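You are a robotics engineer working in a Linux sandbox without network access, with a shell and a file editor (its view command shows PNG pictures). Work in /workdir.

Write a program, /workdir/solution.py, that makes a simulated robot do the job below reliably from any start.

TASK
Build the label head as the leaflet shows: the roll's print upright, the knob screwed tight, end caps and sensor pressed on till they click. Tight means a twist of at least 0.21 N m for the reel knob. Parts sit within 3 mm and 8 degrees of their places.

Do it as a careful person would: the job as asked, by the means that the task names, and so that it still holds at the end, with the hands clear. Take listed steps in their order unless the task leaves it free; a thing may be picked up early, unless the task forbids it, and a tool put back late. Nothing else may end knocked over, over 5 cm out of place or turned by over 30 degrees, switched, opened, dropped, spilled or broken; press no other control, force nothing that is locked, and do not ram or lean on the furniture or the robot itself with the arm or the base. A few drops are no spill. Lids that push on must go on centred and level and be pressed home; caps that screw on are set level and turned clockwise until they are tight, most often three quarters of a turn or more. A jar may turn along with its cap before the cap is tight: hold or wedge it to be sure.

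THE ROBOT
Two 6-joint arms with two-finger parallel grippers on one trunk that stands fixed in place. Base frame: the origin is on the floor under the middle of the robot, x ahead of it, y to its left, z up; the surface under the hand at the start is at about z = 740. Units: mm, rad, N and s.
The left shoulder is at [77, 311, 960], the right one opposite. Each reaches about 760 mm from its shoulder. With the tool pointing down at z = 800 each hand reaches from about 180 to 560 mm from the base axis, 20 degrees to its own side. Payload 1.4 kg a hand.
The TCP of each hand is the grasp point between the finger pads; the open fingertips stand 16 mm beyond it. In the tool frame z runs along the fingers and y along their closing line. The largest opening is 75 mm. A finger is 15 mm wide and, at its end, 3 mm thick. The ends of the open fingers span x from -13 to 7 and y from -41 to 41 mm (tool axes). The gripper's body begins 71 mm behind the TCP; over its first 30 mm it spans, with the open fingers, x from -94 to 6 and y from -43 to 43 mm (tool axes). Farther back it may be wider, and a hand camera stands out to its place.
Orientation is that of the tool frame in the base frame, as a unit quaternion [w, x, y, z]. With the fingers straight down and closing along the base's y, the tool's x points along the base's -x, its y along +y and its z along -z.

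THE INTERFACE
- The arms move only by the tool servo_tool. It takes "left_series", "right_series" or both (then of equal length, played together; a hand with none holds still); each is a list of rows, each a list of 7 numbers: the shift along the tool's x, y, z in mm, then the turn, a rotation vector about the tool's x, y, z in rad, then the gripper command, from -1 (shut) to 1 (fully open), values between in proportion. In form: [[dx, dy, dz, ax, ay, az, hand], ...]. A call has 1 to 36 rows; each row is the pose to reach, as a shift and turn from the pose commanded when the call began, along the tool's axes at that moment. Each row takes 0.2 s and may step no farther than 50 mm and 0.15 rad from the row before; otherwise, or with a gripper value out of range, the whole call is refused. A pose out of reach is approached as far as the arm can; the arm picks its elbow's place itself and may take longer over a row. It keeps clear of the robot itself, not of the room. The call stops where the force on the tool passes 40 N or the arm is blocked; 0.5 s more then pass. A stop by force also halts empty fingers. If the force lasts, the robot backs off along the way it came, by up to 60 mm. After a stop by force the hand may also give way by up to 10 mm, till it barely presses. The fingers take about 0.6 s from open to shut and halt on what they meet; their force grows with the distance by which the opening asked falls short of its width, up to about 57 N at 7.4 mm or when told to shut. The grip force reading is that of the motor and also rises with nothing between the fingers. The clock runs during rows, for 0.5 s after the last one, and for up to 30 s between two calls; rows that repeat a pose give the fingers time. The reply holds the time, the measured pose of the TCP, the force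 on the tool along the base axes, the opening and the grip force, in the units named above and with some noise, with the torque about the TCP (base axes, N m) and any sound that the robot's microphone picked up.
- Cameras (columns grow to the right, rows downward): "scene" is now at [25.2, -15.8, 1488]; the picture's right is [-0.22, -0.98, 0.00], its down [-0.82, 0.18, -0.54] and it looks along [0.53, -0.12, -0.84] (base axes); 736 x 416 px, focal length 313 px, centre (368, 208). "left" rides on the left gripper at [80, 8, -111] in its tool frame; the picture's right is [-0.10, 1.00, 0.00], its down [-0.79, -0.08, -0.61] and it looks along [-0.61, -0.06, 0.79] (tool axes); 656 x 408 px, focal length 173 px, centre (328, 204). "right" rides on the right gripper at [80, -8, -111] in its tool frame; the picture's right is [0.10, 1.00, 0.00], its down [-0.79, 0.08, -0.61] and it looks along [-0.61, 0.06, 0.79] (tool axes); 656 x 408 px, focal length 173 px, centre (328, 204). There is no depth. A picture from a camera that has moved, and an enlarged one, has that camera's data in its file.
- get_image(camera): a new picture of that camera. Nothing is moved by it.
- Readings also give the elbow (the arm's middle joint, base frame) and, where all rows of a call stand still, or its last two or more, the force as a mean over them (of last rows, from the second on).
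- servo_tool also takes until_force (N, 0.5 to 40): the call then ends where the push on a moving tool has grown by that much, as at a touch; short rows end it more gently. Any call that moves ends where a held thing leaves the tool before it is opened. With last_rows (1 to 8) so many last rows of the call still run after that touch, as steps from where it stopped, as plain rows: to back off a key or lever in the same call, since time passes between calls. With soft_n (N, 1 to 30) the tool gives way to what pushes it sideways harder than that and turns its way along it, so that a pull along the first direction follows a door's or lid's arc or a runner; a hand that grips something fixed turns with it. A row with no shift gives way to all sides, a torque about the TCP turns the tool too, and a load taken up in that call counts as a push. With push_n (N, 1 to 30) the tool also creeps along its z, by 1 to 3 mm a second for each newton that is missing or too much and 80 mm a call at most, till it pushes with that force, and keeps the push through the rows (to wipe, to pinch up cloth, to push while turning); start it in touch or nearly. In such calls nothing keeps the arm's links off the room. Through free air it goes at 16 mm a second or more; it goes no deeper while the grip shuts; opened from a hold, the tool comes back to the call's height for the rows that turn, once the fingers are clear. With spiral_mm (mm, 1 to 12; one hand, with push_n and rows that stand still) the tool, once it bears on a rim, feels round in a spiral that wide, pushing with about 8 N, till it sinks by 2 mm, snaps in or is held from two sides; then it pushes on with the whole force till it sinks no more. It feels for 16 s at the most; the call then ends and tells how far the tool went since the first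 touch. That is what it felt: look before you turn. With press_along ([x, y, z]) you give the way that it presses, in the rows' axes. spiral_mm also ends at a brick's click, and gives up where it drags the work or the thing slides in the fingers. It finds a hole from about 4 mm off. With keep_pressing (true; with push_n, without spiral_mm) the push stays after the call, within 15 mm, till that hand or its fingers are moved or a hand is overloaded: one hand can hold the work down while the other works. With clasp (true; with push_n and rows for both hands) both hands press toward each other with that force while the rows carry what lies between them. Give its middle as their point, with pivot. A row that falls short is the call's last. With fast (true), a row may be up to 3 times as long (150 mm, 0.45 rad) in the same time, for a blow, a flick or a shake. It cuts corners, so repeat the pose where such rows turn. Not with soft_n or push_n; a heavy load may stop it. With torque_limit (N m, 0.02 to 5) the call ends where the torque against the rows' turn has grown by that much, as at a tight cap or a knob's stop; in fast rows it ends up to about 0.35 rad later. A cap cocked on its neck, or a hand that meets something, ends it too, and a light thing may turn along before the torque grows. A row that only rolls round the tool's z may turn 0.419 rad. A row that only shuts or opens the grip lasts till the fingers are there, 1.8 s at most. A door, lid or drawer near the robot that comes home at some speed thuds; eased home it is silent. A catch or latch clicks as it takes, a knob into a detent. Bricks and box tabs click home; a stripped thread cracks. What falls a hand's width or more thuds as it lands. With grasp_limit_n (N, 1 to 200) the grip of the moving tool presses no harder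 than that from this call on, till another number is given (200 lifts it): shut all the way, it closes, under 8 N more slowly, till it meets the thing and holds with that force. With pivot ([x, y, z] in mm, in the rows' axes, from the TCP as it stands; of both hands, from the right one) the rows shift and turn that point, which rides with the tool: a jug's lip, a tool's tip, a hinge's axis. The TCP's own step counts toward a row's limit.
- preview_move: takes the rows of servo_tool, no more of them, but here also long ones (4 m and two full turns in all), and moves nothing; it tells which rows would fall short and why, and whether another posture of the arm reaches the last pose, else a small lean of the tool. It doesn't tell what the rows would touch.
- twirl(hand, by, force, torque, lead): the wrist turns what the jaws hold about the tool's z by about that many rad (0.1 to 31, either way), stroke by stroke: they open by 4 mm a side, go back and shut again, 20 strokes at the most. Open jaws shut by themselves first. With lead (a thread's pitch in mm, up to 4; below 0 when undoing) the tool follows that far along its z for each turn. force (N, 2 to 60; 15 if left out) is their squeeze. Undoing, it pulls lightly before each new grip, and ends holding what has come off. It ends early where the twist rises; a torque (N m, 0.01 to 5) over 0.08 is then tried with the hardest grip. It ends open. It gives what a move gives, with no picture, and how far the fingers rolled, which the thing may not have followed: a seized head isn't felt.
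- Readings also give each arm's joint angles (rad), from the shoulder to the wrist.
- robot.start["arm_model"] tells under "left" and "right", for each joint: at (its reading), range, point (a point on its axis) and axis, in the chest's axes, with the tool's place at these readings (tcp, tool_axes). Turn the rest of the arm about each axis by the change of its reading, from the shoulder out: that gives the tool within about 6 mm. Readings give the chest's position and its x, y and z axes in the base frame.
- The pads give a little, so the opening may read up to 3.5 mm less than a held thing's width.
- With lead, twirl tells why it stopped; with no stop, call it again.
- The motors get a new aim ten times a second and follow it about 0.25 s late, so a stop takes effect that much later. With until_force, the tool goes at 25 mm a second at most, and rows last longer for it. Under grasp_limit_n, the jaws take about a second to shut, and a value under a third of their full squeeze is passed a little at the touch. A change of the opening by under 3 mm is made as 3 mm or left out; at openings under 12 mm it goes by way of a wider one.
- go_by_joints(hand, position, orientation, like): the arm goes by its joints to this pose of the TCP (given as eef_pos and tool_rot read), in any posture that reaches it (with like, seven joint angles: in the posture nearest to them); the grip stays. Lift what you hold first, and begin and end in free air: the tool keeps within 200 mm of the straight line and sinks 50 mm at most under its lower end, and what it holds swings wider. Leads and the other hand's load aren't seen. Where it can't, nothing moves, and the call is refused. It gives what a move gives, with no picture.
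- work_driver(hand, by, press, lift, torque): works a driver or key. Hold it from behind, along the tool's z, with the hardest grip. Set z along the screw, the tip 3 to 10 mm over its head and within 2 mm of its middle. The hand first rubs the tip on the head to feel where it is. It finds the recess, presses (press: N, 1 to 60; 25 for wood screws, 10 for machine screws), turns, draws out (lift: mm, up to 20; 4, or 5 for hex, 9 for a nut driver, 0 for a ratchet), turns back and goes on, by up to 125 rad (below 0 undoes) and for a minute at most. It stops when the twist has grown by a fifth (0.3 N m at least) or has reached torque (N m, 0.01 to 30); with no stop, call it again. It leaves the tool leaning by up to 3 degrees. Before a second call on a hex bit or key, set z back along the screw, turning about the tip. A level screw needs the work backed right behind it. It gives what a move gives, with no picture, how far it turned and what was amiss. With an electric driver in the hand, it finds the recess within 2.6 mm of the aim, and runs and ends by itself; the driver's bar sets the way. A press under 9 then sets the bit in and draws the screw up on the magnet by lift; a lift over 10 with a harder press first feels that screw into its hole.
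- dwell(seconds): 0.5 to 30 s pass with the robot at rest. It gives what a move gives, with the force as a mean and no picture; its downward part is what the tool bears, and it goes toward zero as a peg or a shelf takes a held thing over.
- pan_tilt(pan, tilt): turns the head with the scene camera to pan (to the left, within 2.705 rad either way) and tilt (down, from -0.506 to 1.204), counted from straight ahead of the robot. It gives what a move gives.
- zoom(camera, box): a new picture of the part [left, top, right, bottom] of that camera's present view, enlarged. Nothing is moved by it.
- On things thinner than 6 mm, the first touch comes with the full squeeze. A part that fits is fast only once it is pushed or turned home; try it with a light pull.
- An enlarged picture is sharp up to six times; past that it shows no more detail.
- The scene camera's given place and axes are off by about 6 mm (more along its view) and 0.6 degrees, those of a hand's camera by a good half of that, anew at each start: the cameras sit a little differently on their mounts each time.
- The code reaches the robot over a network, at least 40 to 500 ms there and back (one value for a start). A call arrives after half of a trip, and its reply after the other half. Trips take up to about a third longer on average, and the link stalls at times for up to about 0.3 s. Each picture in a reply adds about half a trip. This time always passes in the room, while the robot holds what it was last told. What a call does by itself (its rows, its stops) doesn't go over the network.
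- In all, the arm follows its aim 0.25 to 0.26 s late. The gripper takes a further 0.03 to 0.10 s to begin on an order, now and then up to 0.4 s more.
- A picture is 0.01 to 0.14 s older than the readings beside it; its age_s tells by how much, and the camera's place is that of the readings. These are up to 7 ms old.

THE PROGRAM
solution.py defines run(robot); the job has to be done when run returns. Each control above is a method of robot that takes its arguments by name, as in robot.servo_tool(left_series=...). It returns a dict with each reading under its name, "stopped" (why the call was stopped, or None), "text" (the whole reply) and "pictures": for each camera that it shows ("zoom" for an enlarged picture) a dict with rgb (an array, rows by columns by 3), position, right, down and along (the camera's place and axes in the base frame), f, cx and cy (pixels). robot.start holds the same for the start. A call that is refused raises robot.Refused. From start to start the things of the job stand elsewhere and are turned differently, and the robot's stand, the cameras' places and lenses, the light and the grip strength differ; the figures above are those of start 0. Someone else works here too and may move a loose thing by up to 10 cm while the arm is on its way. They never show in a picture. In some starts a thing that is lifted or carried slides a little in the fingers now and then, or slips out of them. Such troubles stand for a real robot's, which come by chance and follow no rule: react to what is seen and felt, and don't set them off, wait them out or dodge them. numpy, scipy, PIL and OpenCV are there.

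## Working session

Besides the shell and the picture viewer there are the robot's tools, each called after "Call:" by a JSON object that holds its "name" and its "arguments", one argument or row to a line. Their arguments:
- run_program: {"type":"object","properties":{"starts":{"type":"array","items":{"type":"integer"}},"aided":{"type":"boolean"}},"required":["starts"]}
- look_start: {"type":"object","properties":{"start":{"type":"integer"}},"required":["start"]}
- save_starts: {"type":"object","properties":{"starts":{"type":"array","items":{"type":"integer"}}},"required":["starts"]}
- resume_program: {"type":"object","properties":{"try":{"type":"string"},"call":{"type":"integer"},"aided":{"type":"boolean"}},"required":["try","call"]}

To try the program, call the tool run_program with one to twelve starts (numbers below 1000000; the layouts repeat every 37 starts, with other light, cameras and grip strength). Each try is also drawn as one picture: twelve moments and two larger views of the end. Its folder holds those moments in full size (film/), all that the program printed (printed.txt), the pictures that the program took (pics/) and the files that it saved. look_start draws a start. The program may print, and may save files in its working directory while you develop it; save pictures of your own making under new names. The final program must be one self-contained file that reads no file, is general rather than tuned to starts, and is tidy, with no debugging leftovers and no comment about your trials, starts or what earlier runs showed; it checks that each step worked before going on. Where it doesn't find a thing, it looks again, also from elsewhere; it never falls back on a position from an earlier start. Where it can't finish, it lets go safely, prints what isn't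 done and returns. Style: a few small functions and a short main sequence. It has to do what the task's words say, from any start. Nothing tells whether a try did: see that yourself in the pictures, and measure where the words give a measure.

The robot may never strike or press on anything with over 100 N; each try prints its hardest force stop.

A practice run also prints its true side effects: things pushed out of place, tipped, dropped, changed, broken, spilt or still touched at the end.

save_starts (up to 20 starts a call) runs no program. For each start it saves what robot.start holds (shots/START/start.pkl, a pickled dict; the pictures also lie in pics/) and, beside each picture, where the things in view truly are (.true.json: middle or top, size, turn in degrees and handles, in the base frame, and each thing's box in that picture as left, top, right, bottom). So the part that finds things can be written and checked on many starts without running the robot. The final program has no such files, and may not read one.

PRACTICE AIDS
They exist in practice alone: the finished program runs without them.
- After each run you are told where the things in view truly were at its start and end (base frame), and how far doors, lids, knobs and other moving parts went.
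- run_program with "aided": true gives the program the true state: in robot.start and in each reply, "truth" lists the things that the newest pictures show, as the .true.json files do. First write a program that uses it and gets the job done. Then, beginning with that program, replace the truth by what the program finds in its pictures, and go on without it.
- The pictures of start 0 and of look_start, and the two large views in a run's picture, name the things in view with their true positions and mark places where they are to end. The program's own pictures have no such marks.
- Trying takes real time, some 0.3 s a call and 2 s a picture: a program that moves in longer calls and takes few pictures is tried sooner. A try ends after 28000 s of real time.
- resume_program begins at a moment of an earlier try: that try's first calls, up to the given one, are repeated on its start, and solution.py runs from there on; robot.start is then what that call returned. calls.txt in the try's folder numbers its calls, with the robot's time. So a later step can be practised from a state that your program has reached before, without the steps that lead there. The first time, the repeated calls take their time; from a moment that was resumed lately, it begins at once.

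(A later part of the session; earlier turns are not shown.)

```bash
cd /workdir && cat src/50_planning.py src/55_calibration.py
```

```text
# ---------------------------------------------------------------- choosing grips and paths

TILTS = np.r_[-180:48:6, 48:66:3, 66:180:6]
PAD = np.array([1.0, 0.0, 11.0])  # the point between the pads that is set on a part's axis
# Each joint's slack: what it must have, what is ample, and how much less costs one. A stretched arm moves by jerks.
LEAST_SLACK = np.array([0.1, 0.1, 0.42, 0.04, 0.1, 0.08])
AMPLE_SLACK, SLACK_STEP = (0.3, 0.3, 0.7, 0.2, 0.4, 0.6), (0.25, 0.25, 0.065, 0.25, 0.25, 0.25)
RISE = 50.0
REGRIP = 14.0  # what one more carry costs, on the scale of a grip's awkwardness


def tilted(degrees):
    return pose(turn=(0, -np.radians(degrees), 0)) @ DOWN @ pose(-PAD)


def over_table(tools, gap=30):
    """Whether the hand stays over the table; all but its blades keep some distance."""
    return np.all([(tools[..., 2, :3] @ piece.T).min(axis=-1) + tools[..., 2, 3] > TABLE + (-1 if k < 2 else 2.5)
                   for k, piece in enumerate(hand_pieces(gap))], axis=0)


def clearance(tool, gap, cloud, load=()):
    local = apply(inv(tool), cloud[norm(cloud - apply(tool, (0, 0, -90)), axis=1) < 190])
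    return min(-depth_in(planes, local).max() for planes in [*hand_solids(gap), *load]) if len(local) else 100.0


@lru_cache(None)
def grips(part):
    """The tool's poses in the part's frame; those of one column are alike by the part's symmetry."""
    top, period, columns = part.shape.height, part.period or 15, []
    for tilt in TILTS:
        lowest = max(part.hold, part.floor + 1.4 - apply(tilted(tilt), hand_pieces(0)[0])[:, 2].min())
        for height in np.arange(lowest, top - 2, 7) if abs(tilt) <= 66 else [top / 2]:
            columns += [spin(turn, UP * height) @ tilted(tilt) for turn in range(0, period, 90 if period == 180 else 15)]
        if period == 180:
            columns.append(pose(part.shape.middle, (np.pi / 2, 0, 0)) @ tilted(tilt))
    return np.array([spin(turn) @ np.array(columns) for turn in range(0, 360, period)])


def opening_for(part, grip):
    return round(min(OPEN, part.width(grip) + 16))


def posture_costs(arm, part, at, rise):
    """How awkward each grip is for the arm, with the part at a pose from which it is lifted; infinite if impossible."""
    tools, costs = at @ grips(part), np.full(grips(part).shape[:2], np.inf)
    level = (abs(tools[..., 2, 1]) < 0.12) & (tools[..., 2, 2] < -0.4) & over_table(tools)
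    tools, heights = tools[level], grips(part)[level][:, 2] @ np.r_[PAD, 1]
    slack = np.minimum(arm.slack(tools), arm.slack(shifted(tools, UP * rise)))
    awkward = (np.arccos(np.clip(-tools[:, 2, 2], -1, 1)) / 0.28) ** 2 + ((heights - part.hold) / 8) ** 2
    awkward += ((np.maximum(0, AMPLE_SLACK - slack) / SLACK_STEP) ** 2).sum(axis=1)
    costs[level] = np.where((slack > LEAST_SLACK).all(axis=1), awkward, np.inf)
    return costs


def best_grips(part, at, costs, cloud, rise):
    """For each column of grips the least cost, with that for tight quarters added, and the row that has it."""
    best, rows = np.full(costs.shape[1], np.inf), np.zeros(costs.shape[1], int)
    cloud = cloud[norm(cloud[:, :2] - at[:2, 3], axis=1) < 240]
    for cost, row, column in sorted(zip(costs[costs < np.inf], *np.nonzero(costs < np.inf))):
        if cost < best[column] - 0.5:
            tool, gap = at @ grips(part)[row, column], opening_for(part, grips(part)[row, column])
            room = min(clearance(shifted(tool, UP * lift), gap, cloud) for lift in (0, rise))
            cost += (max(0, 18 - room) / 5) ** 2
            if room > 3 and cost < best[column]:
                best[column], rows[column] = cost, row
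    return best, rows


def table_grips(arm, part, at, cloud):
    return best_grips(part, at, posture_costs(arm, part, at, RISE), cloud, RISE)


def approach_height(part):
    """How far over its seat a part has to be to pass over its pin."""
    return (93 if part.seat[:2] == SPINDLE else part.entry) - part.seat[2] + 8


def seat_grips(arm, part, seat, cloud):
    costs = posture_costs(arm, part, seat, approach_height(part))
    costs[grips(part)[..., 2, 0] > 0.6] = np.inf
    costs += 20 * (abs(grips(part)[..., 2, 0] + 0.23) > 0.45)  # from above or edge-on, the camera judges poorly
    if part.pitch:
        costs += 60 / np.maximum(np.isfinite(costs).sum(axis=0) - 2, 1e-3)
    best, rows = best_grips(part, seat, costs, cloud[norm(cloud[:, :2] - seat[:2, 3], axis=1) > 40], approach_height(part))
    return 2 * best, rows


def free_places(bench, part):
    """Bare places on the table near the middle and near where each arm works best."""
    room = bench.free.ravel()
    cloud = bench.obstacles(part)[::5]
    places = []
    for best in ((300, 0), (400, 0), (430, 230), (430, -230), (400, 400), (400, -400)):
        score = norm(MAP[:, :2] - best, axis=1) - 3 * np.minimum(room, 90)
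        for cell in np.argsort(np.where(room > part.shape.radius + 25, score, np.inf))[:4000:20]:
            if room[cell] > part.shape.radius + 25 and norm(cloud - MAP[cell], axis=1).min() > part.shape.radius + 35:
                places.append(MAP[cell])
                break
    return places


def plan(bench, part):
    """The next carry toward the part's seat, if there is a way: the arm, the grip, the goal, and whether that is the seat."""
    cloud, places = bench.obstacles(part), [part.at, bench.plate @ pose(part.seat)]
    options = [[grips_at(arm, part, at, cloud) for arm in bench.arms]
               for grips_at, at in zip((seat_grips if part.started else table_grips, seat_grips), places)]
    if np.array(options)[:, :, 0].sum(axis=0).min() > REGRIP and not part.started:
        rests = upright(part, 30) + ([] if stands(part.at) else lying(part, 30))
        places += [shifted(rest, place) for place in free_places(bench, part) for rest in rests]
        options += [[table_grips(arm, part, at, cloud) for arm in bench.arms] for at in places[2:]]
    costs, rows = np.moveaxis(np.array(options), 2, 0)
    carry = np.array([(costs + start).min(axis=(1, 2)) for start in costs]) + REGRIP
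    to_seat = np.where(np.arange(len(places)) == 1, 0, np.inf)
    for _ in range(4):
        to_seat = np.minimum(to_seat, (carry + to_seat).min(axis=1))
    then = 1 + np.argmin((carry[0] + to_seat)[1:])
    if carry[0, then] + to_seat[then] == np.inf:
        return None
    side, column = np.unravel_index(np.argmin(costs[0] + costs[then]), costs[0].shape)
    take, put = grips(part)[rows[[0, then], side, column].astype(int), column]
    print("  plan", part.name, bench.arms[side].name, "tilt", round(np.degrees(np.arcsin(-(part.at @ take)[2, 0]))), round(np.degrees(np.arcsin(-(places[then] @ put)[2, 0]))), "h", round(apply(take, PAD)[2]), "cost", round(carry[0, then] - REGRIP, 1), round(to_seat[then], 1), "from", part.at[:3, 3].round(), "to", places[then][:3, 3].round())  #DBG
    return bench.arms[side], take, places[then] @ put @ inv(take), then == 1


def fingertips_on(arm, part, pull, cloud):
    """The least awkward pose in which the shut fingertips stand on the part's top and can draw it along, if any."""
    blades = np.concatenate(hand_pieces(0)[:2])
    ways = np.r_[grid(range(-30, 31, 10), range(0, 41, 4), [0]), grid(range(-30, 31, 10), range(0, 65, 4), (-90, 90))]
    for aside, tilt, roll in sorted(ways, key=lambda way: abs(way) @ (1, 2, 0.3)):  # in other ways the pads don't touch
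        tool = spin(bearing(part.middle - arm.base) + aside) @ tilted(tilt) @ spin(roll)
        corners = apply(tool, blades)
        tip = corners[corners[:, 2] < corners[:, 2].min() + 1].mean(axis=0)
        tool = shifted(tool, np.r_[part.middle[:2], part.corners[:, 2].max()] - tip)
        stops = np.array([shifted(tool, by) for by in (0 * UP, RISE * UP, pull / 2, pull)])
        if (arm.slack(stops) > LEAST_SLACK).all() and over_table(stops, 0).all() and all(clearance(T, 0, cloud) > 7 for T in stops):
            return tool


def plan_drag(bench, part):
    """How to draw a part that no grip reaches to a better place: the arm, the tool's pose, and the pull."""
    cloud = bench.obstacles(part)

    def remoteness(pull):
        at = shifted(part.at, pull)
        return min(min(table_grips(arm, part, at, cloud)[0].min(), norm(at[:3, 3] - arm.base)) for arm in bench.arms)

    pulls = [apply(spin(way), (50, 0, 0)) for way in range(0, 360, 20)]
    pulls = [p for p in pulls if min(norm(cloud - part.middle - p / k, axis=1).min() for k in (1, 2)) > part.shape.radius + 8]
    for pull in sorted(pulls, key=remoteness):
        for arm in sorted(bench.arms, key=lambda arm: norm(arm.base - part.middle)):
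            tool = fingertips_on(arm, part, pull, cloud)
            if tool is not None:
                print("  plan drag", part.name, arm.name, pull.round(), tool[:3, :3].round(2).tolist(), round(remoteness(pull)))  #DBG
                return arm, tool, pull
    raise Trouble(f"the {part.name} is out of reach")


def refuge(bench, arm):
    """A pose on the table in which the arm can set down what it holds."""
    part, cloud, options = arm.load, bench.obstacles(), [(0.0, arm.source)]
    rests = [spin(yaw) for yaw in range(0, 360, 15)] + [rest @ spin(half) for rest in lying(part) for half in (0, 180)]
    for at in [shifted(rest, place) for place in free_places(bench, part) for rest in rests]:
        tool, gap = at @ arm.grip, round(arm.span + 14)
        slack = (arm.slack(np.array([tool, shifted(tool, UP * RISE)])) - LEAST_SLACK).min()
        if slack > 0 and over_table(shifted(tool, UP * 3), gap) and clearance(tool, gap, cloud) > 8:
            options.append((min(slack, 0.4) - tool[2, 2] + stands(at), at))
    return max(options, key=lambda option: option[0])[1]


def lowest_point(arm, tool):
    points = np.concatenate(hand_pieces(round(arm.gap)))
    if arm.load:
        points = np.r_[points, apply(inv(arm.grip), arm.load.shape.vertices)]
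    return apply(tool, points)[:, 2].min()


def raised(arm, tool, level):
    """Poses like the tool's with all of the hand over a level; where need be leaning out or nearer the shoulder."""
    out = (tool[:3, 3] - arm.base) * (1, 1, 0)
    out /= norm(out)
    for shift, lean in sorted(grid((0, -25, -50, -90, 30, 70), (0, 6, 12, 20, 30)), key=lambda a: abs(a[0]) + 2.5 * a[1]):
        T = change_pose(np.r_[np.cross(out, UP) * np.radians(lean), out * shift], tool[:3, 3]) @ tool
        T = shifted(T, UP * max(level - lowest_point(arm, T), 0))
        if (arm.slack(T) > (0, 0, 0.38, 0.02, 0, 0)).all():
            yield T


def sweep(arm, stops):
    """Tool poses, a row apart, that pass the stops by way of the joints and start and end gently."""
    joints = arm.joints(np.array(stops))
    dense = np.concatenate([np.linspace(a, b, 24, endpoint=False) for a, b in zip(joints, joints[1:])] + [joints[-1:]])
    tools = [forward(arm.base + arm.errors[6:9], q) for q in dense]
    time = np.cumsum([0] + [max(norm(b[:3, 3] - a[:3, 3]) / 36, norm(rotvec(inv(a) @ b)) / 0.11, abs(turns).max() / 0.18, 1e-6)
                            for a, b, turns in zip(tools, tools[1:], np.diff(dense, axis=0))])
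    pace = np.minimum(1, 0.4 * np.minimum(*[np.arange(1, int(time[-1]) + 4)[::way] for way in (1, -1)]))
    moments = np.cumsum(pace) / pace.sum() * time[-1]
    rows = np.array([np.interp(moments, time, column) for column in dense.T]).T
    return [forward(arm.base + arm.errors[6:9], q) for q in rows]


def travel(bench, arm, goal, rest=0):
    """Brings the hand to a pose by the lowest path that clears all that is known."""
    cloud, gap = bench.obstacles(arm.load), round(arm.gap if arm.load else max(arm.gap, arm.opening))
    load = placed(arm.load.shape.solids, inv(arm.grip)) if arm.load else ()
    ends = [arm.tool, goal]
    room = [min(20, clearance(T, gap, cloud, load)) - 2 for T in ends]

    def tightness(T):
        need = min(18, *[r + 0.25 * norm(T[:3, 3] - end[:3, 3]) for r, end in zip(room, ends)])
        return need - clearance(T, gap, cloud, load)

    options = []
    for level in (800, 825, 855, 885, 930):
        vias = [next((T for T in raised(arm, end, level) if tightness(T) < 0), end) for end in ends]
        path = sweep(arm, [ends[0], *vias, goal])
        options.append((max(tightness(T) for T in path), level, path))
        if options[-1][0] < 0:
            break
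    worst, level, path = min(options, key=lambda option: option[:2])
    if worst > 10:
        raise Trouble("no clear path")
    arm.aim = arm.command
    reply = arm.follow(path, rest)
    print("    travel", (arm.tool - goal)[:3, 3].round(1), round(norm((goal[:3, 3] - arm.base)[:2])), round(norm((ends[0][:3, 3] - arm.base)[:2])), level, round(worst, 1))  #DBG
    if reply["stopped"] or norm(arm.tool[:3, 3] - goal[:3, 3]) > 40:
        print(reply["stopped"], reply["text"][-400:])  #DBG
        raise Trouble(f"the {arm.name} hand did not get there")


def park(bench, arm):
    goal = spin(75 * arm.side, (120, 520 * arm.side, 950)) @ DOWN
    if norm(arm.tool[:3, 3] - goal[:3, 3]) > 40:
        travel(bench, arm, goal)


# ---------------------------------------------------------------- calibrating an arm against the plate

ERROR_SPREAD = np.r_[np.radians([1.2, 1.2, 1.5, 3, 3, 3.5]), 8, 8, 2, np.radians([0.4] * 3), [3.5] * 3]
# heading from the line between shoulder and plate, lean, and how far short of the plate and to its left the hand stays
CALIBRATION_POSES = [(0, 12, 120, 0), (-65, 0, 60, -30), (-50, 35, 130, 0), (0, 35, 90, 0), (0, 0, 20, 0),
                     (50, 35, 130, 0), (75, 0, 60, 30)]


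def calibrate(bench, arm):
    """Looks at the plate from several sides and fits the errors of the arm's readings to what the camera shows."""
    plate, sightings = bench.plate, []

    def misfit(scaled):
        errors = scaled * ERROR_SPREAD
        offsets = [camera @ inv(arm.true_camera(reading, errors)) @ plate for reading, camera in sightings]
        return np.concatenate([scaled] + [np.r_[rotvec(T) / 0.003, T[:3, 3] / 0.8] for T in offsets])

    line_up = bearing(plate[:3, 3] - arm.base)
    for turn, lean, short, left in CALIBRATION_POSES:
        tool = spin(line_up + turn, plate[:3, 3]) @ pose((-short, left, 0)) @ tilted(lean)
        level = 860 if sightings else 890
        options = (T for pull in range(0, 300, 30) for T in raised(arm, shifted(tool, apply(spin(line_up), (-pull, 0, 0))), level))
        goal = next((T for T in options if clearance(T, round(OPEN), bench.obstacles()) > 25), None)
        if goal is None:
            continue
        with suppress(Trouble):  # the view from short of the goal does as well
            travel(bench, arm, goal, rest=1)
        view = arm.look()
        spread = doubt(3.0, 6) if not sightings else doubt(2.0, 5)
        seen, borne = fit([view], PLATE, plate, spread, view.camera[:3, 3])
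        seen, borne = fit([view], PLATE, seen, spread, view.camera[:3, 3], rough=False)
        print("  cal", arm.name, goal[:3, 3].round(), round(borne, 2), (seen[:3, 3] - bench.plate[:3, 3]).round(1))  #DBG
        if borne > 0.65:
            sightings.append((arm.reading, inv(seen) @ view.camera))
            arm.errors = least_squares(misfit, arm.errors / ERROR_SPREAD, loss="soft_l1", f_scale=2).x * ERROR_SPREAD
    print("  errors", np.degrees(arm.errors[:6]).round(1), arm.errors[6:9].round(1), np.degrees(arm.errors[9:12]).round(1), arm.errors[12:].round(1), misfit(arm.errors / ERROR_SPREAD)[15:].std().round(2))  #DBG
    look_over(bench)
    if len(sightings) < 3 or norm(apply(bench.plate - plate, PLATE_FACE), axis=1).max() > 4:
        arm.errors = 0 * ERROR_SPREAD
        raise Trouble("the plate was not seen in one place throughout")
    return True
```

```bash
cd /workdir && cat src/60_handling.py
```

```text
# ---------------------------------------------------------------- taking and setting down

def settle(arm, goal, within, step=10.0):
    """Goes to a pose, and makes up for what the soft joints fall short."""
    for _ in range(3):
        arm.move(goal, step, rest=1)
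        print("    settle", (arm.tool - goal)[:3, 3].round(2), np.degrees(rotvec(inv(goal) @ arm.tool)).round(2), arm.force)  #DBG
        if norm((arm.tool - goal)[:3, 3] * (1, 1, 0.6)) < within:
            return


def sight_loose(arm, part):
    """Fits the pose of a part that is not held to the hand's picture of it."""
    view = arm.look(part.middle, part.shape.radius + 30)
    at, borne = fit([view], part.shape, part.at, doubt((0.3, 0.3, 5), (5, 5, 1.5)))
    at, borne = fit([view], part.shape, at, doubt((0.3, 0.3, 3), (2, 2, 1.5)), rough=False)
    print("  loose", part.name, (at[:3, 3] - part.at[:3, 3]).round(1), round(borne, 2))  #DBG
    snap("loose", view, [(part.shape, at)])  #DBG
    if borne < 0.55:
        part.at, part.started = None, False
        raise Trouble("it is no longer where it was")
    part.at = at


def check_reach(arm, tool):
    if arm.slack(np.array([tool, shifted(tool, UP * RISE)]))[:, ELBOW].min() < 0.33:
        raise Trouble("it lies farther off than it seemed")


def close_up(arm):
    shape = arm.load.shape
    return arm.look(apply(arm.held, shape.middle - 5 * UP), max(shape.radius, shape.height / 2) + 16)


def sight_held(arm, view, carried=True):
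    """Fits the pose of the held part in the hand to a picture, and gives whether that bears it out."""
    shape, pads = arm.load.shape, apply(arm.tool, PAD)
    steady, slid = doubt((0.5, 1.5, 0.5), (2, 1.5, 2), arm.tool), doubt((0.5, 8, 0.5), (4, 1, 5), arm.tool)
    at, borne = fit([view], shape, arm.held, steady, pads, rough=False)
    other, better = fit([view], shape, fit([view], shape, arm.held, slid, pads)[0], steady, pads, rough=False)
    if better > borne + 0.08:
        at, borne = other, better
    ray, shift = apply(at, shape.middle) - view.camera[:3, 3], apply(at - arm.held, shape.middle)
    farther = ray * (shift @ ray) / (ray @ ray)
    change = inv(arm.tool) @ at @ arm.grip  #DBG
    print("  held", arm.load.name, apply(change, PAD).round(2) - PAD, np.degrees(rotvec(change)).round(2), round(norm(shift - farther), 1), round(borne, 2), round(better, 2))  #DBG
    snap("held", view, [(shape, at)])  #DBG
    if not carried or norm(shift - farther) < 1:  # it has not slid, and one picture tells its distance poorly
        at = shifted(at, -0.8 * farther)
    if borne > 0.4:
        arm.grip = inv(at) @ arm.tool
    return borne > 0.4


def pick(bench, arm, part, grip):
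    width, arm.opening = part.width(grip), opening_for(part, grip)
    travel(bench, arm, shifted(part.at @ grip, UP * RISE), rest=1)
    sight_loose(arm, part)
    if not part.started:
        check_reach(arm, part.at @ grip)
    arm.move(shifted(part.at @ grip, UP * 20), 15)
    settle(arm, part.at @ grip, 1.5, 8)
    sight_loose(arm, part)
    arm.set_opening(0, grasp_limit_n=part.squeeze)
    print("  grip", round(width, 1), arm.gap)  #DBG
    grip, arm.source = inv(part.at) @ arm.tool, part.at
    if not part.started:
        part.at = None
    if abs(arm.gap - width + 1) > 3.5:
        raise Trouble("the fingers missed it")
    arm.load, arm.span = part, arm.gap
    arm.grip = grip @ pose((0, apply(inv(grip), part.shape.middle)[1], 0))
    sight_held(arm, close_up(arm), carried=False)
    if not part.started:
        arm.move(shifted(arm.tool, UP * RISE), 15)


def let_go(arm, rise):
    """Eases off, opens the fingers and lifts the hand."""
    arm.move(arm.tool, touching=True)
    arm.set_opening(arm.span + 14)
    arm.load.at, arm.load = arm.held, None
    arm.move(shifted(arm.tool, UP * rise), 12)


def put_down(bench, arm, target):
    travel(bench, arm, shifted(target @ arm.grip, UP * RISE), rest=1)
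    sight_held(arm, close_up(arm))
    settle(arm, shifted(target @ arm.grip, UP * 8), 2, 12)
    arm.move(shifted(target @ arm.grip, -UP * 5), 3, touching=True)
    print("  down", arm.tool[:3, 3] - (target @ arm.grip)[:3, 3], arm.force)  #DBG
    part = arm.load
    let_go(arm, RISE)
    part.at = shifted(target, (part.at - target)[:3, 3] * (1, 1, 0))


def drag(bench, arm, part, tool, pull):
    """Draws a part over the table with the fingertips on its top."""
    planned, arm.opening = part.middle, 0
    travel(bench, arm, shifted(tool, UP * RISE), rest=1)
    for height in (25, 6):
        settle(arm, shifted(tool, UP * height), 1.5)
        sight_loose(arm, part)
        tool, planned = shifted(tool, (part.middle - planned) * (1, 1, 0)), part.middle
        check_reach(arm, tool)
    path = [shifted(tool, UP * height) for height in (4, 2, 0, -1, -2)] + [shifted(tool, pull * k / 16 - 2 * UP) for k in range(17)]
    arm.follow([arm.pressing(T, min(k / 2, 2.5), T[:3, 3]) for k, T in enumerate(path)], touching=True)
    print("  dragged", (arm.tool - path[-1])[:3, 3], arm.force)  #DBG
    part.at = None
    arm.move(shifted(path[-1], UP * RISE), 12)


# ---------------------------------------------------------------- putting parts on the plate

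# Where a part is tried in turn: ahead, along which the hand's camera judges worst, and to the left.
TRIALS = [(0, 0), (0, 0), (1.5, 0), (-1.5, 0), (0, 1.2), (0, -1.2), (3, 0), (-3, 0), (4.5, 0), (-4.5, 0)]


def sight_plate(bench, arm, views, part, at):
    """The plate's pose as this hand sees it, past a part at a pose."""
    views = [copy(view) for view in views]
    for view in views:
        view.blinds = view.blinds + placed(part.shape.solids, at) + bench.mounted_solids(bench.plate)
    seen, borne = fit(views[:1], PLATE, bench.plate, doubt(0.5, 2.5), arm.tool[:3, 3])
    seen, borne = fit(views, PLATE, seen, doubt(0.5, 2.5), arm.tool[:3, 3], rough=False)
    print("  plate", (seen[:3, 3] - bench.plate[:3, 3]).round(2), np.degrees(rotvec(seen @ inv(bench.plate))).round(2), round(borne, 2))  #DBG
    snap("wide", views[0], [(PLATE, seen)])  #DBG
    if borne < 0.6:
        raise Trouble("the plate is no longer where it was")
    bench.move_plate(seen)
    return seen


def sight_both(bench, arm):
    views = [arm.look(), close_up(arm)]
    if not sight_held(arm, views[1]):
        raise Trouble("it does not sit in the fingers as it should")
    return sight_plate(bench, arm, views, arm.load, arm.held)


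def bear_down(arm, seat, heights, forces, radii=0.0):
    """Aims the held part at heights over its seat, pressing and circling; gives where its foot came to."""
    path = []
    for k, (height, force, radius) in enumerate(zip(*np.broadcast_arrays(heights, forces, radii))):
        foot = seat @ spin(0.6 * radius * np.sin(0.6 * k), (radius * np.cos(0.9 * k), radius * np.sin(0.9 * k), height))
        path.append(arm.pressing(foot @ arm.grip, force, foot[:3, 3]))
    arm.follow(path, touching=True)
    off = inv(seat) @ arm.held  #DBG
    print("  bear", round(height, 1), round(force, 1), off[:3, 3].round(2), np.degrees(rotvec(off)).round(2), arm.force, arm.clicked)  #DBG
    return (inv(seat) @ arm.held)[:3, 3]


def engage(bench, arm, on_plate):
    """Starts the held part on what takes it; gives its seat as this hand sees it."""
    over, rows = arm.load.over, np.arange(22)
    hover, heading = pose(UP * (over + 4)), spin(bearing(arm.tool[:3, 1]) - 90)
    seat = sight_both(bench, arm) @ on_plate
    for trial in TRIALS:
        offset = apply(heading, (*trial, 0))
        settle(arm, shifted(seat, offset) @ hover @ arm.grip, 1.5, 8)
        seat = shifted(sight_both(bench, arm) @ on_plate, offset)
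        print("  off", trial, (inv(seat @ hover) @ arm.held)[:3, 3], np.degrees(rotvec(inv(seat) @ arm.held)), arm.slack(arm.tool)[2].round(2))  #DBG
        settle(arm, seat @ hover @ arm.grip, 1.0)
        foot = bear_down(arm, seat, over + np.maximum(3 - rows, -3), np.interp(rows, (6, 21), (0, 3)),
                         np.interp(rows, (3, 16, 21), (0, 2, 0)))
        if foot[2] < over - 2.7 and norm(foot[:2]) < 3.5:
            return seat
        arm.move(seat @ hover @ arm.grip, 5)
        seat = shifted(seat, -offset)
    raise Trouble("it does not go on")


def slide_home(arm, seat):
    foot = (inv(seat) @ arm.held)[:3, 3]
    for force in (3, 5, 8):
        if foot[2] > 3:
            foot = bear_down(arm, seat, np.linspace(foot[2], -1, int(foot[2] / 4) + 3), 0)
        foot = bear_down(arm, seat, max(foot[2] - 3, -1), np.linspace(1, force, 7), 1)
        if foot[2] < 4:
            return
    raise Trouble("it jams on its way down")


def click_home(arm, seat):
    """Presses harder and harder till the part is heard to snap in."""
    foot = (inv(seat) @ arm.held)[:3, 3]
    for force in range(6, 36, 3):
        foot = bear_down(arm, seat, foot[2], [force - 2, force - 1, force])
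        if arm.clicked or norm(foot[:2]) > 6:
            break
    bear_down(arm, seat, foot[2], np.r_[force + 2, force + 2, np.linspace(force, 0, 7)])
    if not arm.clicked:
        raise Trouble("it does not click")


def check_seated(bench, arm, part, on_plate):
    """Looks whether the part that was let go sits at its place."""
    views = [arm.look(), arm.look(part.middle, part.shape.radius + 30)]
    seat = sight_plate(bench, arm, views, part, bench.plate @ on_plate) @ on_plate
    views[1].blinds += [s for p in bench.parts if p.done and p.seat[:2] != part.seat[:2] for s in placed(p.shape.solids, p.at)]
    at, borne = fit(views[1:], part.shape, seat, doubt((0.5, 0.5, 2), (0.7, 0.7, 2)))
    print("  seated", part.name, (inv(seat) @ at)[:3, 3], np.degrees(rotvec(inv(seat) @ at)), round(borne, 2))  #DBG
    snap("seated", views[1], [(part.shape, at)])  #DBG
    if not part.clicks and (borne < 0.4 or norm((at - seat)[:3, 3]) > 4.5):
        part.at, part.started = (at, part.started) if borne > 0.4 else (None, False)
        raise Trouble("it does not sit at its place")
    part.done, part.at = True, bench.plate @ on_plate


def insert(bench, arm, target):
    part, on_plate = arm.load, inv(bench.plate) @ target
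    arm.clicked = False
    if part.started:
        seat = sight_both(bench, arm) @ on_plate
    else:
        travel(bench, arm, shifted(target @ arm.grip, UP * approach_height(part)), rest=1)
        seat = engage(bench, arm, on_plate)
    if part.pitch:
        screw(bench, arm, seat)
    else:
        slide_home(arm, seat)
    if part.clicks:
        click_home(arm, seat)
    let_go(arm, min(approach_height(part) + 10, RISE))
    check_seated(bench, arm, part, on_plate)
```

```bash
cd /workdir && cat src/65_screwing.py src/70_main.py; cat dev/mk.sh
```

```text
# ---------------------------------------------------------------- screwing the knob on

TIGHT = 0.34  # N m; well over the 0.21 asked for, as the twist is felt only roughly


class Wrench:
    """A hand that swings about the knob's axis. Turns count anticlockwise from where it first held the knob."""

    def __init__(self, bench, arm, seat):
        held = inv(seat) @ arm.held
        self.arm, self.seat, self.height, self.turn = arm, seat, held[2, 3], 0.0
        self.grip = spin(bearing(held[:, 0])) @ arm.grip
        cloud = bench.obstacles(arm.load)
        self.cloud = cloud[norm(cloud[:, :2] - seat[:2, 3], axis=1) > 40]
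        self.first, self.last = (self.farthest(way) for way in (5, -5))

    def knob(self, turn):
        return self.seat @ spin(turn, UP * self.height)

    def farthest(self, step):
        for turn in range(step, 48 * step, step):
            tool = self.knob(turn) @ self.grip
            if (self.arm.slack(tool) < (0.1, 0.1, 0.45, 0.05, 0.1, 0.2)).any() or clearance(tool, 45, self.cloud) < 8:
                break
        return turn - step

    def swing(self, to, **options):
        """Swings to a turn, following the thread if the fingers are shut; gives whether it was stopped."""
        shut = self.arm.opening == 0
        knobs = [self.knob(turn) for turn in np.linspace(self.turn, to, int(abs(to - self.turn) / (7 if shut else 8)) + 2)]
        path = [self.arm.pressing(T @ self.grip, 1.0 * shut, T[:3, 3]) for T in knobs[1:]]
        stopped = self.arm.follow(path, touching=shut, **options)["stopped"]
        if stopped:
            middle = (self.turn + to) / 2
            to = middle + bearing((inv(self.knob(middle)) @ self.arm.tool @ inv(self.grip))[:, 0])
        self.height = max(0.0, self.height + shut * self.arm.load.pitch * (to - self.turn) / 360)
        self.turn = to
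        return stopped

    def twist(self):
        arm = self.arm
        return (arm.torque + np.cross(arm.tool[:3, 3] - self.seat[:3, 3], arm.force) / 1000)[2]

    def tighten(self, idle):
        """Turns on in small steps for as long as the knob resists; gives whether it came tight."""
        felt = []
        while self.turn > self.last - 3:
            self.swing(self.turn - 1.5)
            felt.append(self.twist() - idle)
            print("  tighten", round(self.turn, 1), round(bearing((inv(self.knob(self.turn)) @ self.arm.tool @ inv(self.grip))[:, 0]), 1), round(felt[-1], 2))  #DBG
            if len(felt) > 3 and np.mean(felt[-3:]) > TIGHT:
                return True
            if len(felt) > 6 and np.mean(felt[-4:]) < 0.05:
                break
        return False


def screw(bench, arm, seat):
    """Turns the knob down, stroke by stroke, till it is tight."""
    wrench, idle, turned = Wrench(bench, arm, seat), [0.04], 0
    print("  range", wrench.first, wrench.last)  #DBG
    while turned < 10 * 360:
        arm.load.at, arm.load.started = wrench.knob(0), True
        stopped = wrench.swing(wrench.last, torque_limit=0.15)
        print("  stroke", round(wrench.turn), round(wrench.height, 1), (inv(seat) @ arm.tool @ inv(wrench.grip))[:3, 3], round(wrench.twist(), 2), arm.force, arm.gap)  #DBG
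        if not stopped:
            idle.append(wrench.twist())
        if (stopped or idle[-1] > np.median(idle) + 0.2) and wrench.tighten(np.median(idle)):
            return
        turned += max(wrench.first - wrench.turn, 15)
        arm.move(arm.tool, touching=True)
        arm.set_opening(arm.span + 14)
        wrench.swing(wrench.first)
        settle(arm, wrench.knob(wrench.first) @ wrench.grip, 2)
        arm.set_opening(0)
    raise Trouble("it does not come tight")


# ---------------------------------------------------------------- the job

def withdraw(bench, arm):
    """Lifts the hand straight up, sets down what it still holds, and parks it."""
    if arm.opening == 0 and (arm.load is None or arm.load.started):
        arm.load = None
        arm.set_opening(arm.gap + 14)
    lifts = [shifted(arm.tool, UP * lift) for lift in np.arange(0, TABLE + 110 - lowest_point(arm, arm.tool), 10)]
    arm.follow([T for T in lifts if arm.slack(T)[ELBOW] > 0.3], rest=1)
    if arm.load:
        put_down(bench, arm, refuge(bench, arm))
    park(bench, arm)


def look_over(bench):
    """Takes the hands out of the way, and finds the plate and the loose parts with the head's camera."""
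    for arm in bench.arms:
        withdraw(bench, arm)
    whole = bench.find_plate()
    bench.take_stock(whole)
    bench.seek(bench.head, whole)
    if bench.missing():
        bench.seek(bench.head, bench.sight_leaflet())


def look_around(bench):
    """Looks with the hands' cameras for the parts that the head's does not find."""
    for arm in bench.arms:
        for turn in (-35, 15):
            if bench.missing():
                tool = spin(turn * arm.side, arm.base) @ pose((440, 0, -100)) @ tilted(12)
                travel(bench, arm, next(raised(arm, tool, TABLE + 170)), rest=1)
                bench.seek(arm, arm.look())
        park(bench, arm)


def advance(bench, part):
    """Takes the part one step further, to its seat or to a better place on the table; gives whether it is done."""
    if part.at is None:
        look_around(bench)
    if part.at is None:
        raise Trouble("it is not to be seen")
    carry = plan(bench, part)
    arm, *step = carry or plan_drag(bench, part)
    park(bench, bench.arms[arm is bench.arms[0]])
    if carry:
        grip, goal, is_seat = step
        pick(bench, arm, part, grip)
        (insert if is_seat else put_down)(bench, arm, goal)
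    else:
        drag(bench, arm, part, *step)
    return part.done


def persist(bench, step, thing):
    """Repeats a step for an arm or a part till it is done, with a fresh look between the tries."""
    for attempt in range(14):
        try:
            if attempt or bench.plate is None:
                look_over(bench)
            if step(bench, thing):
                return
        except (Trouble, bench.robot.Refused) as trouble:
            print(f"Another try ({thing.name}): {trouble}.")
    raise Trouble(f"too many tries ({thing.name})")


def run(robot):
    bench = Bench(robot)
    try:
        for arm in bench.arms:
            persist(bench, calibrate, arm)
        with suppress(Trouble):
            look_around(bench)
        for part in bench.parts:
            persist(bench, advance, part)
    except Trouble as trouble:
        print(f"Stopped: {trouble}. Not fitted: {', '.join(p.name for p in bench.parts if not p.done)}.")
    for arm in bench.arms:
        with suppress(Trouble, robot.Refused):
            withdraw(bench, arm)
#!/bin/bash
cd /workdir && cat src/*.py "$@" dev/snap.py dev/logwrap.py > solution.py && python -m py_compile solution.py
```

```bash
cd /workdir && ls -t dev | head -20 && ls runs | tail -12 && diff <(cat src/*.py) solution.py | head -120
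```

```text
tries.sh
resume.txt
x_drag2.py
t9.py
sn2.py
logwrap.py
res.py
t10.py
t8.py
x_str.py
track.py
hv.py
h_22_12.pkl
h_22_17.pkl
h_22_15.pkl
h_22_11.pkl
h_22_14.pkl
h_22_10.pkl
harvest.py
x_drag.py
022_start6
023_start10
025_start16
026_start1
026_start10
026_start14
026_start15
026_start3
026_start4
026_start6
026_start8
027_start10
1467a1468,1554
> 
> def drag(bench, arm, part, tool, pull):
>     robot = bench.robot
>     blades = np.concatenate(hand_pieces(0)[:2])
>     planned, arm.opening = part.middle, 0
>     travel(bench, arm, shifted(tool, UP * RISE), rest=1)
>     def where():
>         for t in robot.get_image(camera="right").get("truth", []):
>             if t["name"] == "end cap" and t["centre"][2] < 760 and norm(np.array(t["centre"]) - part.middle) < 60: return np.array(t["centre"], float)
>     for tilt, roll, beyond, force in [(60,-90,10,2.5),(60,-90,0,2.5),(60,-90,0,5),(60,-90,10,2.5),(60,-90,5,2.5),(56,-90,10,1.5),(56,-90,0,2.5),(56,-90,10,4),(56,90,0,2.5),(56,90,10,2.5),(50,0,12,2.5),(50,0,12,2.5),(40,0,0,2.5),(40,0,11,2.5)]:
>         out = bearing(part.middle - arm.base)
>         new = spin(out) @ tilted(tilt) @ spin(roll)
>         if tool[:3, 0] @ new[:3, 0] < 0 and roll: new = spin(out) @ tilted(tilt) @ spin(-roll) if roll < 0 else new
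>         corners = apply(new, blades)
>         tip = corners[corners[:, 2] < corners[:, 2].min() + 1].mean(axis=0)
>         new = shifted(new, np.r_[part.middle[:2], part.corners[:, 2].max()] - tip + apply(spin(out), (beyond, 0, 0)))
>         print("SLACK", arm.slack(new))
>         if arm.slack(new)[2] < 0.3: continue
>         pull = apply(spin(out), (-20, 0, 0))
>         try:
>             planned = part.middle
>             travel(bench, arm, shifted(new, UP * 40), rest=1)
>             for height in (25, 6):
>                 settle(arm, shifted(new, UP * height), 1.5)
>                 sight_loose(arm, part)
>                 new, planned = shifted(new, (part.middle - planned) * (1, 1, 0)), part.middle
>             before = where()
>             path = [shifted(new, UP * height) for height in (4, 2, 0, -1, -2)] + [shifted(new, pull * k / 7 - 2 * UP) for k in range(8)]
>             arm.follow([arm.pressing(T, min(k / 4, 1) * force, T[:3, 3]) for k, T in enumerate(path)], touching=True)
>             off = (arm.tool - path[-1])[:3, 3]
>             arm.move(shifted(path[-1], UP * 40), 12)
>             after = where()
>             print("RESULT", tilt, roll, beyond, force, off, None if before is None or after is None else (after - before).round(1))
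>             part.at = shifted(part.at, after - before)
>         except Trouble as t:
>             print("TROUBLE", t); break
>     raise SystemExit
> 
> # ---- development pictures ----
> np.set_printoptions(precision=2, suppress=True, linewidth=200)
> _snaps = [0]
> def snap(name, view, items, free=()):
>     import copy
>     im = view.rgb.copy()
>     bare = copy.copy(view); bare.blinds = view.blinds[:6]
>     for v, its, col in ((view, items, (255, 0, 255)), (bare, free, (255, 255, 0))):
>         for shape, T in its:
>             pts, _ = v.visible_edges(shape, T, 400)
>             for p in v.project(apply(T, pts)):
>                 cv2.circle(im, tuple(np.round(p * 8).astype(int)), 4, col, -1, cv2.LINE_AA, 3)
>     _snaps[0] += 1
>     cv2.putText(im, f"{_snaps[0]} {name}", (4, 16), 0, 0.6, (255, 255, 255), 2)
>     cv2.imwrite(f"snap_{_snaps[0]:03d}_{name}.jpg", im[..., ::-1])
>     print("    snap", _snaps[0], name, "call", _calls[0])
> 
> # ---- development logging ----
> import pickle as _pickle, time as _time, os as _os
> class _Log:
>     def __init__(s, robot):
>         s.r = robot; s.start = robot.start; s.Refused = robot.Refused; s.n = 0; s.old = []
>         if "left" not in robot.start.get("pictures", {}):
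>             name, upto = open("/workdir/dev/resume.txt").read().split()
>             f = open(f"/workdir/runs/{name}/log.pkl", "rb")
>             s.old = [_pickle.load(f) for _ in range(int(upto) + 1)]
>             s.start = s.old[0][2]
>         s.f = open("log.pkl", "wb"); _pickle.dump(("start", {}, s.start, 0), s.f)
>     def __getattr__(s, name):
>         def call(**kw):
>             t0 = _time.time()
>             s.n += 1
>             if s.n < len(s.old):
>                 assert s.old[s.n][0] == name, (s.n, name, s.old[s.n][0])
>                 out = s.old[s.n][2]
>                 if s.n == len(s.old) - 1: print("=== LIVE FROM HERE")
>             else:
>                 out = getattr(s.r, name)(**kw)
>             _calls[0] = s.n
>             _pickle.dump((name, kw, out, _time.time() - t0), s.f); s.f.flush()
>             return out
>         return call
> _calls = [0]
> _run = run
> def run(robot):
>     try:
>         _run(_Log(robot))
>     finally:
>         print("cpu", _time.process_time()); print("." * 2600)
```

```bash
cd /workdir && grep -h "RESULT\|SLACK\|TROUBLE" runs/027_start10/printed.txt | cut -c1-160; cat dev/tries.sh; cat dev/pr.sh; grep -n "off (" runs/026_start10/printed.txt | tail -12 | cut -c1-170
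```

```text
SLACK [1.21 0.57 0.49 1.37 1.48 0.54]
RESULT 60 -90 10 2.5 [ 1.96 -2.58  0.93] [-20.  -3.   0.]
SLACK [1.21 0.71 0.79 1.2  1.48 0.54]
RESULT 60 -90 0 2.5 [ 2.51 -0.68  0.65] [-16.  -1.   0.]
SLACK [1.21 0.78 0.95 1.11 1.47 0.54]
RESULT 60 -90 0 5 [ 2.89  1.   -0.95] [-19.  -2.   0.]
SLACK [1.21 0.82 1.03 1.07 1.47 0.54]
RESULT 60 -90 10 2.5 [ 3.05 -0.73  0.06] [-23.  -4.   0.]
SLACK [1.21 0.9  1.23 0.95 1.47 0.54]
RESULT 60 -90 5 2.5 [ 3.34 -1.08  0.77] [-19.   0.   0.]
SLACK [1.2  0.96 1.27 1.03 1.47 0.55]
RESULT 56 -90 10 1.5 [ 5.9  -1.68  0.82] [-17.  -3.   0.]
SLACK [1.21 1.02 1.38 0.94 1.47 0.55]
RESULT 56 -90 0 2.5 [ -3.54  -1.1  -11.55] [1. 0. 0.]
SLACK [1.21 1.   1.37 0.97 1.47 0.55]
RESULT 56 -90 10 4 [ 4.43  0.09 -0.47] [-25.  -1.   0.]
SLACK [1.41 1.08 1.24 0.86 1.43 0.52]
RESULT 56 90 0 2.5 [ -4.04   0.42 -12.16] [1. 0. 0.]
SLACK [1.41 1.05 1.31 0.9  1.43 0.52]
RESULT 56 90 10 2.5 [4.8  0.74 0.17] [-22.   2.   0.]
SLACK [1.3  1.15 1.39 1.21 1.51 2.03]
RESULT 50 0 12 2.5 [ 1.42  0.18 -3.32] [-25.  -2.   0.]
SLACK [1.3  1.22 1.28 1.14 1.51 2.03]
RESULT 50 0 12 2.5 [ 3.75  0.36 -2.08] [-21.  -1.   0.]
SLACK [1.31 1.27 1.31 1.4  1.51 2.03]
RESULT 40 0 0 2.5 [4.49 0.71 1.09] [-15.   0.   0.]
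SLACK [1.31 1.28 1.28 1.38 1.51 2.03]
RESULT 40 0 11 2.5 [ 0.25 -0.77 -6.44] [-30.  -1.   0.]
#!/bin/bash
for d in /workdir/runs/$(printf %03d $1)_start*; do echo -n "${d##*start}: "; awk '/^  plan/{if(n)printf "%s(%s):%d ",p,t,n; n=0; for(i=1;i<NF;i++) if($i=="tilt"){p=$(i-2); t=$(i+2)}} /^  off/{n++} END{printf "%s(%s):%d\n",p,t,n}' $d/printed.txt; done
#!/bin/bash
# pr.sh RUN START PATTERN
grep -E "$3" /workdir/runs/$(printf %03d $1)_start$2/printed.txt | cut -c1-${4:-150}
593:  off (0, 0) [-0.94 -0.35  1.42] [ 0.33  0.13 -0.17] 0.72
626:  off (0, 0) [-0.85  0.54 -2.52] [-0.17  0.2  -0.05] 0.71
638:  off (0, 0) [-0.73 -0.36 -4.14] [ 0.22 -0.04  0.03] 0.74
670:  off (0, 0) [-0.13 -1.36 -0.03] [ 0.26 -0.08  0.13] 0.76
719:  off (0, 0) [-0.49  1.08  0.82] [-0.    0.7  -0.35] 0.68
729:  off (0, 0) [ 1.11  0.38 -2.52] [-0.01 -0.83 -0.04] 0.65
740:  off (1.5, 0) [ 0.38 -0.03  0.56] [0.67 0.76 0.3 ] 0.65
751:  off (-1.5, 0) [ 2.62  0.66 -1.74] [-0.17  0.24 -0.16] 0.66
760:  off (0, 1.2) [ 1.19  1.18 -2.52] [0.27 1.99 0.31] 0.6
769:  off (0, -1.2) [ 1.66 -3.54 -0.71] [-0.36 -0.04 -0.21] 0.46
777:  off (3, 0) [-0.65  0.97  0.65] [-0.03  1.14 -0.18] 0.4
786:  off (-3, 0) [-0.25  1.75 -0.87] [ 0.05  0.11 -0.05] 0.42
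```

```bash
cd /workdir && sed -n 700,805p runs/026_start10/printed.txt | cut -c1-170; dev/tries.sh 26
```

```text
    travel [-0.3  0.9  1.3] 400 230 800 -1.8
  loose gap sensor [ 2.3 -0.3 -0.3] 0.82
    snap 137 loose call 744
    settle [0.37 0.24 1.37] [ 0.17 -0.06 -0.02] [-0.7 -0.6 -0.2]
  loose gap sensor [ 0.4  0.7 -1.3] 0.85
    snap 138 loose call 747
  grip 17.6 17.3
  held gap sensor [-0.7  -0.01  0.29] [-0.32 -0.01 -0.53] 0.4 0.79 0.79
    snap 139 held call 749
    travel [0.3 0.3 0.3] 518 401 800 -2.0
  held gap sensor [-0.26  0.09  0.45] [-0.2  0.  -0.1] 0.1 0.8 0.79
    snap 140 held call 753
  plate [ 1.25  1.12 -0.2 ] [ 0.12 -0.21  0.07] 0.89
    snap 141 wide call 753
    settle [-0.03 -0.66  0.27] [-0.01 -0.01  0.26] [-1.8 -1.2  0. ]
  held gap sensor [ 0.5  -0.05 -1.26] [ 0.15 -0.65  0.04] 0.3 0.75 0.74
    snap 142 held call 756
  plate [ 0.02  0.33 -0.53] [ 0.1  -0.27  0.07] 0.91
    snap 143 wide call 756
  off (0, 0) [-0.49  1.08  0.82] [-0.    0.7  -0.35] 0.68
    settle [ 0.57 -0.21  1.06] [ 0.11 -0.38  0.14] [-0.9 -0.3 -0.5]
  bear 4.0 3.0 [-1.62 -0.39  7.6 ] [ 0.07  0.27 -0.27] [ 1.6 -0.7  5.9] False
    settle [-0.04 -0.51 -2.83] [0.08 0.09 0.03] [ 1.2  0.  -0.1]
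    settle [-0.34 -0.61 -2.73] [0.08 0.09 0.03] [ 1.5 -0.4  0.3]
    settle [-0.73 -0.42 -1.51] [0.08 0.21 0.03] [ 0.3 -0.3 -0.1]
  held gap sensor [-0.17 -0.    0.79] [-0.09  0.67 -0.07] 0.3 0.8 0.77
    snap 144 held call 764
  plate [-0.32 -0.01 -0.06] [ 0.13 -0.22  0.05] 0.91
    snap 145 wide call 764
  off (0, 0) [ 1.11  0.38 -2.52] [-0.01 -0.83 -0.04] 0.65
    settle [-0.88 -0.19 -1.22] [ 0.14  0.37 -0.13] [ 0.6 -0.6 -0.2]
    settle [-0.21  0.02 -1.52] [-0.07  0.03  0.01] [ 0.7 -0.5 -0.8]
  bear 4.0 3.0 [-1.84 -1.3   6.94] [-0.07  0.21 -0.11] [0.3 0.5 3.9] False
    settle [0.99 0.55 5.22] [-0.05 -0.2   0.12] [-1.  -0.7 -0.1]
    settle [1.99 1.34 4.27] [-0.04 -0.43  0.12] [ 1.  -0.4 -0.8]
    settle [-1.16  0.97 -0.58] [ 0.    0.14 -0.35] [-1.7 -0.1  0.2]
  held gap sensor [ 0.72 -0.17 -1.76] [ 0.61 -0.92 -0.12] 0.4 0.75 0.78
    snap 146 held call 773
  plate [ 0.21 -0.38  0.05] [ 0.15 -0.22 -0.04] 0.9
    snap 147 wide call 773
  off (1.5, 0) [ 0.38 -0.03  0.56] [0.67 0.76 0.3 ] 0.65
    settle [0.73 0.82 2.11] [ 0.18 -0.56 -0.22] [-0.6  0.6 -0.7]
    settle [0.32 0.27 0.18] [-0.17 -0.09 -0.17] [-0.6  0.8 -0.2]
  bear 4.0 3.0 [ 0.22 -1.22  6.7 ] [-0.17 -0.02 -0.26] [-5.  0.  3.] False
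    settle [ 0.45  0.47 -2.66] [-0.26  0.25  0.07] [ 1.1 -1.3  0.3]
    settle [-1.09 -1.85 -3.03] [0.19 0.14 0.02] [-3.1 -0.7  1.2]
    settle [-2.27 -0.5  -2.28] [ 0.18  0.37 -0.1 ] [-0.2  0.1  0.1]
  held gap sensor [ 1.08  0.01 -2.06] [-0.24 -0.61  0.24] 0.2 0.77 0.73
    snap 148 held call 782
  plate [0.22 0.24 0.14] [ 0.09 -0.25 -0.02] 0.94
    snap 149 wide call 782
  off (-1.5, 0) [ 2.62  0.66 -1.74] [-0.17  0.24 -0.16] 0.66
    settle [2.72 0.45 5.72] [-0.23 -0.68  0.14] [-1.   0.  -0.4]
    settle [-0.65  0.09  0.27] [-0.12 -0.1   0.13] [ 0.7 -0.2 -0.5]
  bear 4.0 3.0 [0.16 0.29 6.54] [-0.03 -0.14  0.  ] [2.7 1.  6.5] False
    settle [-1.05 -0.64  0.76] [ 0.2   0.14 -0.14] [-0.7 -0.9 -0.6]
  held gap sensor [ 1.57 -0.13  3.23] [ 0.06 -2.1  -0.21] 3.1 0.8 0.8
    snap 150 held call 789
  plate [-0.    0.46 -0.14] [ 0.18 -0.23  0.03] 0.91
    snap 151 wide call 789
  off (0, 1.2) [ 1.19  1.18 -2.52] [0.27 1.99 0.31] 0.6
    settle [1.91 1.34 2.84] [-0.01 -0.48 -0.17] [-4.7 -1.2 -0.4]
    settle [ 0.87  0.35 -0.38] [-0.02 -0.13 -0.17] [2.2 0.3 0.5]
  bear 4.0 3.0 [-0.53 -0.57  9.13] [-0.24  0.38 -0.28] [1.4 0.4 7.3] False
    settle [-0.45  1.06 -0.11] [-0.09 -0.13  0.3 ] [-1.2 -1.  -0.2]
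  held gap sensor [-1.15  0.13  1.91] [-0.11  0.13  0.  ] 0.1 0.74 0.73
    snap 152 held call 796
  plate [ 1.61 -1.85 -0.09] [ 0.12 -0.25 -0.18] 0.9
    snap 153 wide call 796
  off (0, -1.2) [ 1.66 -3.54 -0.71] [-0.36 -0.04 -0.21] 0.46
    settle [-0.5   0.45 -0.46] [-0.18  0.03  0.24] [-1.3 -1.1  0.2]
  bear 4.0 3.0 [-0.84 -1.06  8.19] [-0.2   0.22 -0.09] [0.9 1.4 5.2] False
    settle [0.14 0.04 0.23] [ 0.02 -0.21 -0.13] [-2.6 -1.3  0.2]
  held gap sensor [ 0.01 -0.02 -0.7 ] [-0.08 -0.91  0.16] 0.4 0.84 0.83
    snap 154 held call 802
  plate [0.37 1.05 0.01] [ 0.16 -0.25  0.13] 0.92
    snap 155 wide call 802
  off (3, 0) [-0.65  0.97  0.65] [-0.03  1.14 -0.18] 0.4
    settle [-0.03 -0.78  0.04] [ 0.07 -0.18 -0.2 ] [-3.1 -1.5 -1.1]
  bear 4.0 3.0 [-3.34  0.04  9.48] [-0.13  0.76 -0.02] [4.6 0.6 5.4] False
    settle [ 0.49 -0.98 -4.95] [ 0.08  0.39 -0.09] [3.5 1.3 0.1]
    settle [ 0.27 -0.41 -0.27] [-0.03 -0.08 -0.08] [2.3 0.9 1.7]
  held gap sensor [ 0.31 -0.02 -0.52] [ 0.05 -0.05 -0.02] 0.0 0.78 0.76
    snap 156 held call 809
  plate [-0.51  1.33  0.53] [ 0.2  -0.2   0.11] 0.93
    snap 157 wide call 809
  off (-3, 0) [-0.25  1.75 -0.87] [ 0.05  0.11 -0.05] 0.42
    settle [ 0.06 -1.47 -1.  ] [ 0.19 -0.06  0.  ] [ 0.2 -0.7 -0.4]
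    settle [-0.85 -1.39 -0.97] [0.19 0.05 0.  ] [-0.6 -1.  -0.3]
    settle [-0.82 -0.11  1.2 ] [ 0.2  -0.07 -0.  ] [-2.  -0.9 -0.2]
  bear 4.0 3.0 [-1.07 -0.49  3.09] [ 0.08  0.07 -0.14] [-1.4 -0.5  0.9] False
  bear -1.0 0 [-1.89  0.23  4.53] [-0.03  0.3   0.1 ] [4.  1.5 1.7] False
  bear 1.5 3.0 [-1.35 -0.82  3.69] [-0.13  0.41  0.1 ] [4.2 1.1 2.7] False
  bear 3.7 6 [-0.94  0.14  2.63] [-0.02  0.3   0.1 ] [1.2 0.6 5.2] False
  bear 2.6 9 [-0.52 -0.14  1.34] [-0.02  0.3   0.1 ] [-2.8 -0.8  7.5] False
  bear 1.3 12 [-0.59 -0.93  0.56] [-0.02  0.18  0.21] [ 0.8  0.5 11.6] False
  bear 0.6 15 [-0.34 -1.42 -0.32] [-0.02  0.07  0.21] [ 1.3 -0.1 12.7] False
    HEARD snap
  bear -0.3 18 [-0.31 -0.92 -1.95] [0.1  0.3  0.09] [ 4.2  0.5 17.4] True
  bear -1.9 0.0 [-1.36 -0.12  2.77] [-0.14  0.53 -0.01] [2.  0.4 1.5] True
  plate [ 0.93 -0.15  0.11] [ 0.09 -0.1  -0.11] 0.94
    snap 158 wide call 826
  seated gap sensor [ 1.   -0.17  1.55] [-0.31 -0.1   0.26] 0.81
    snap 159 seated call 826
    travel [ 2.4 -4.5  2.6] 228 525 800 -1.2
cpu 69.454679587
1: hub(36):1 roll(24):1 disc(24):1 knob(24):2 roller(36):1 roller(18):1 cap(36):1 cap(30):0
10: hub(24):1 roll(24):2 disc(0):1 knob(36):1 roller(18):1 roller(-6):1 cap(-6):1 cap(12):1 core(36):1 roller(24):2 block(30):1 sensor(12):8
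14: hub(-6):1 roll(30):1 disc(-6):1 knob(42):1 roller(30):1 roller(30):1 cap(0):1 cap(0):1 core(24):1 roller(36):1 block(12):1 sensor(6):1
15: hub(24):1 roll(30):1 disc(30):1 knob(36):1 roller(36):4 roller(36):1 cap(30):1 cap(42):1 core(0):1 roller(6):1 block(0):1 sensor(12):10 sensor(12):2
3: hub(18):1 roll(24):1 disc(18):1 knob(42):2 roller(24):1 roller(12):1 cap(0):1 cap(18):1 core(0):1 roller(12):1 block(0):1 sensor(12):1
4: hub(0):1 roll(0):1 disc(0):2 knob(0):1 roller(18):1 roller(0):1 cap(18):1 cap(0):1 core(36):1 roller(12):1 block(30):0
6: hub(0):1 roll(6):4 disc(0):1 knob(12):4 roller(24):4 roller(0):1 cap(18):1 cap(30):1 core(30):1 roller(36):1 block(12):1 sensor(6):8
8: hub(12):1 roll(0):1 disc(24):1 knob(30):3 roller(0):1 roller(36):1 cap(-12):1 cap(0):1 core(0):1 roller(12):1 block(6):1 sensor(6):1
```

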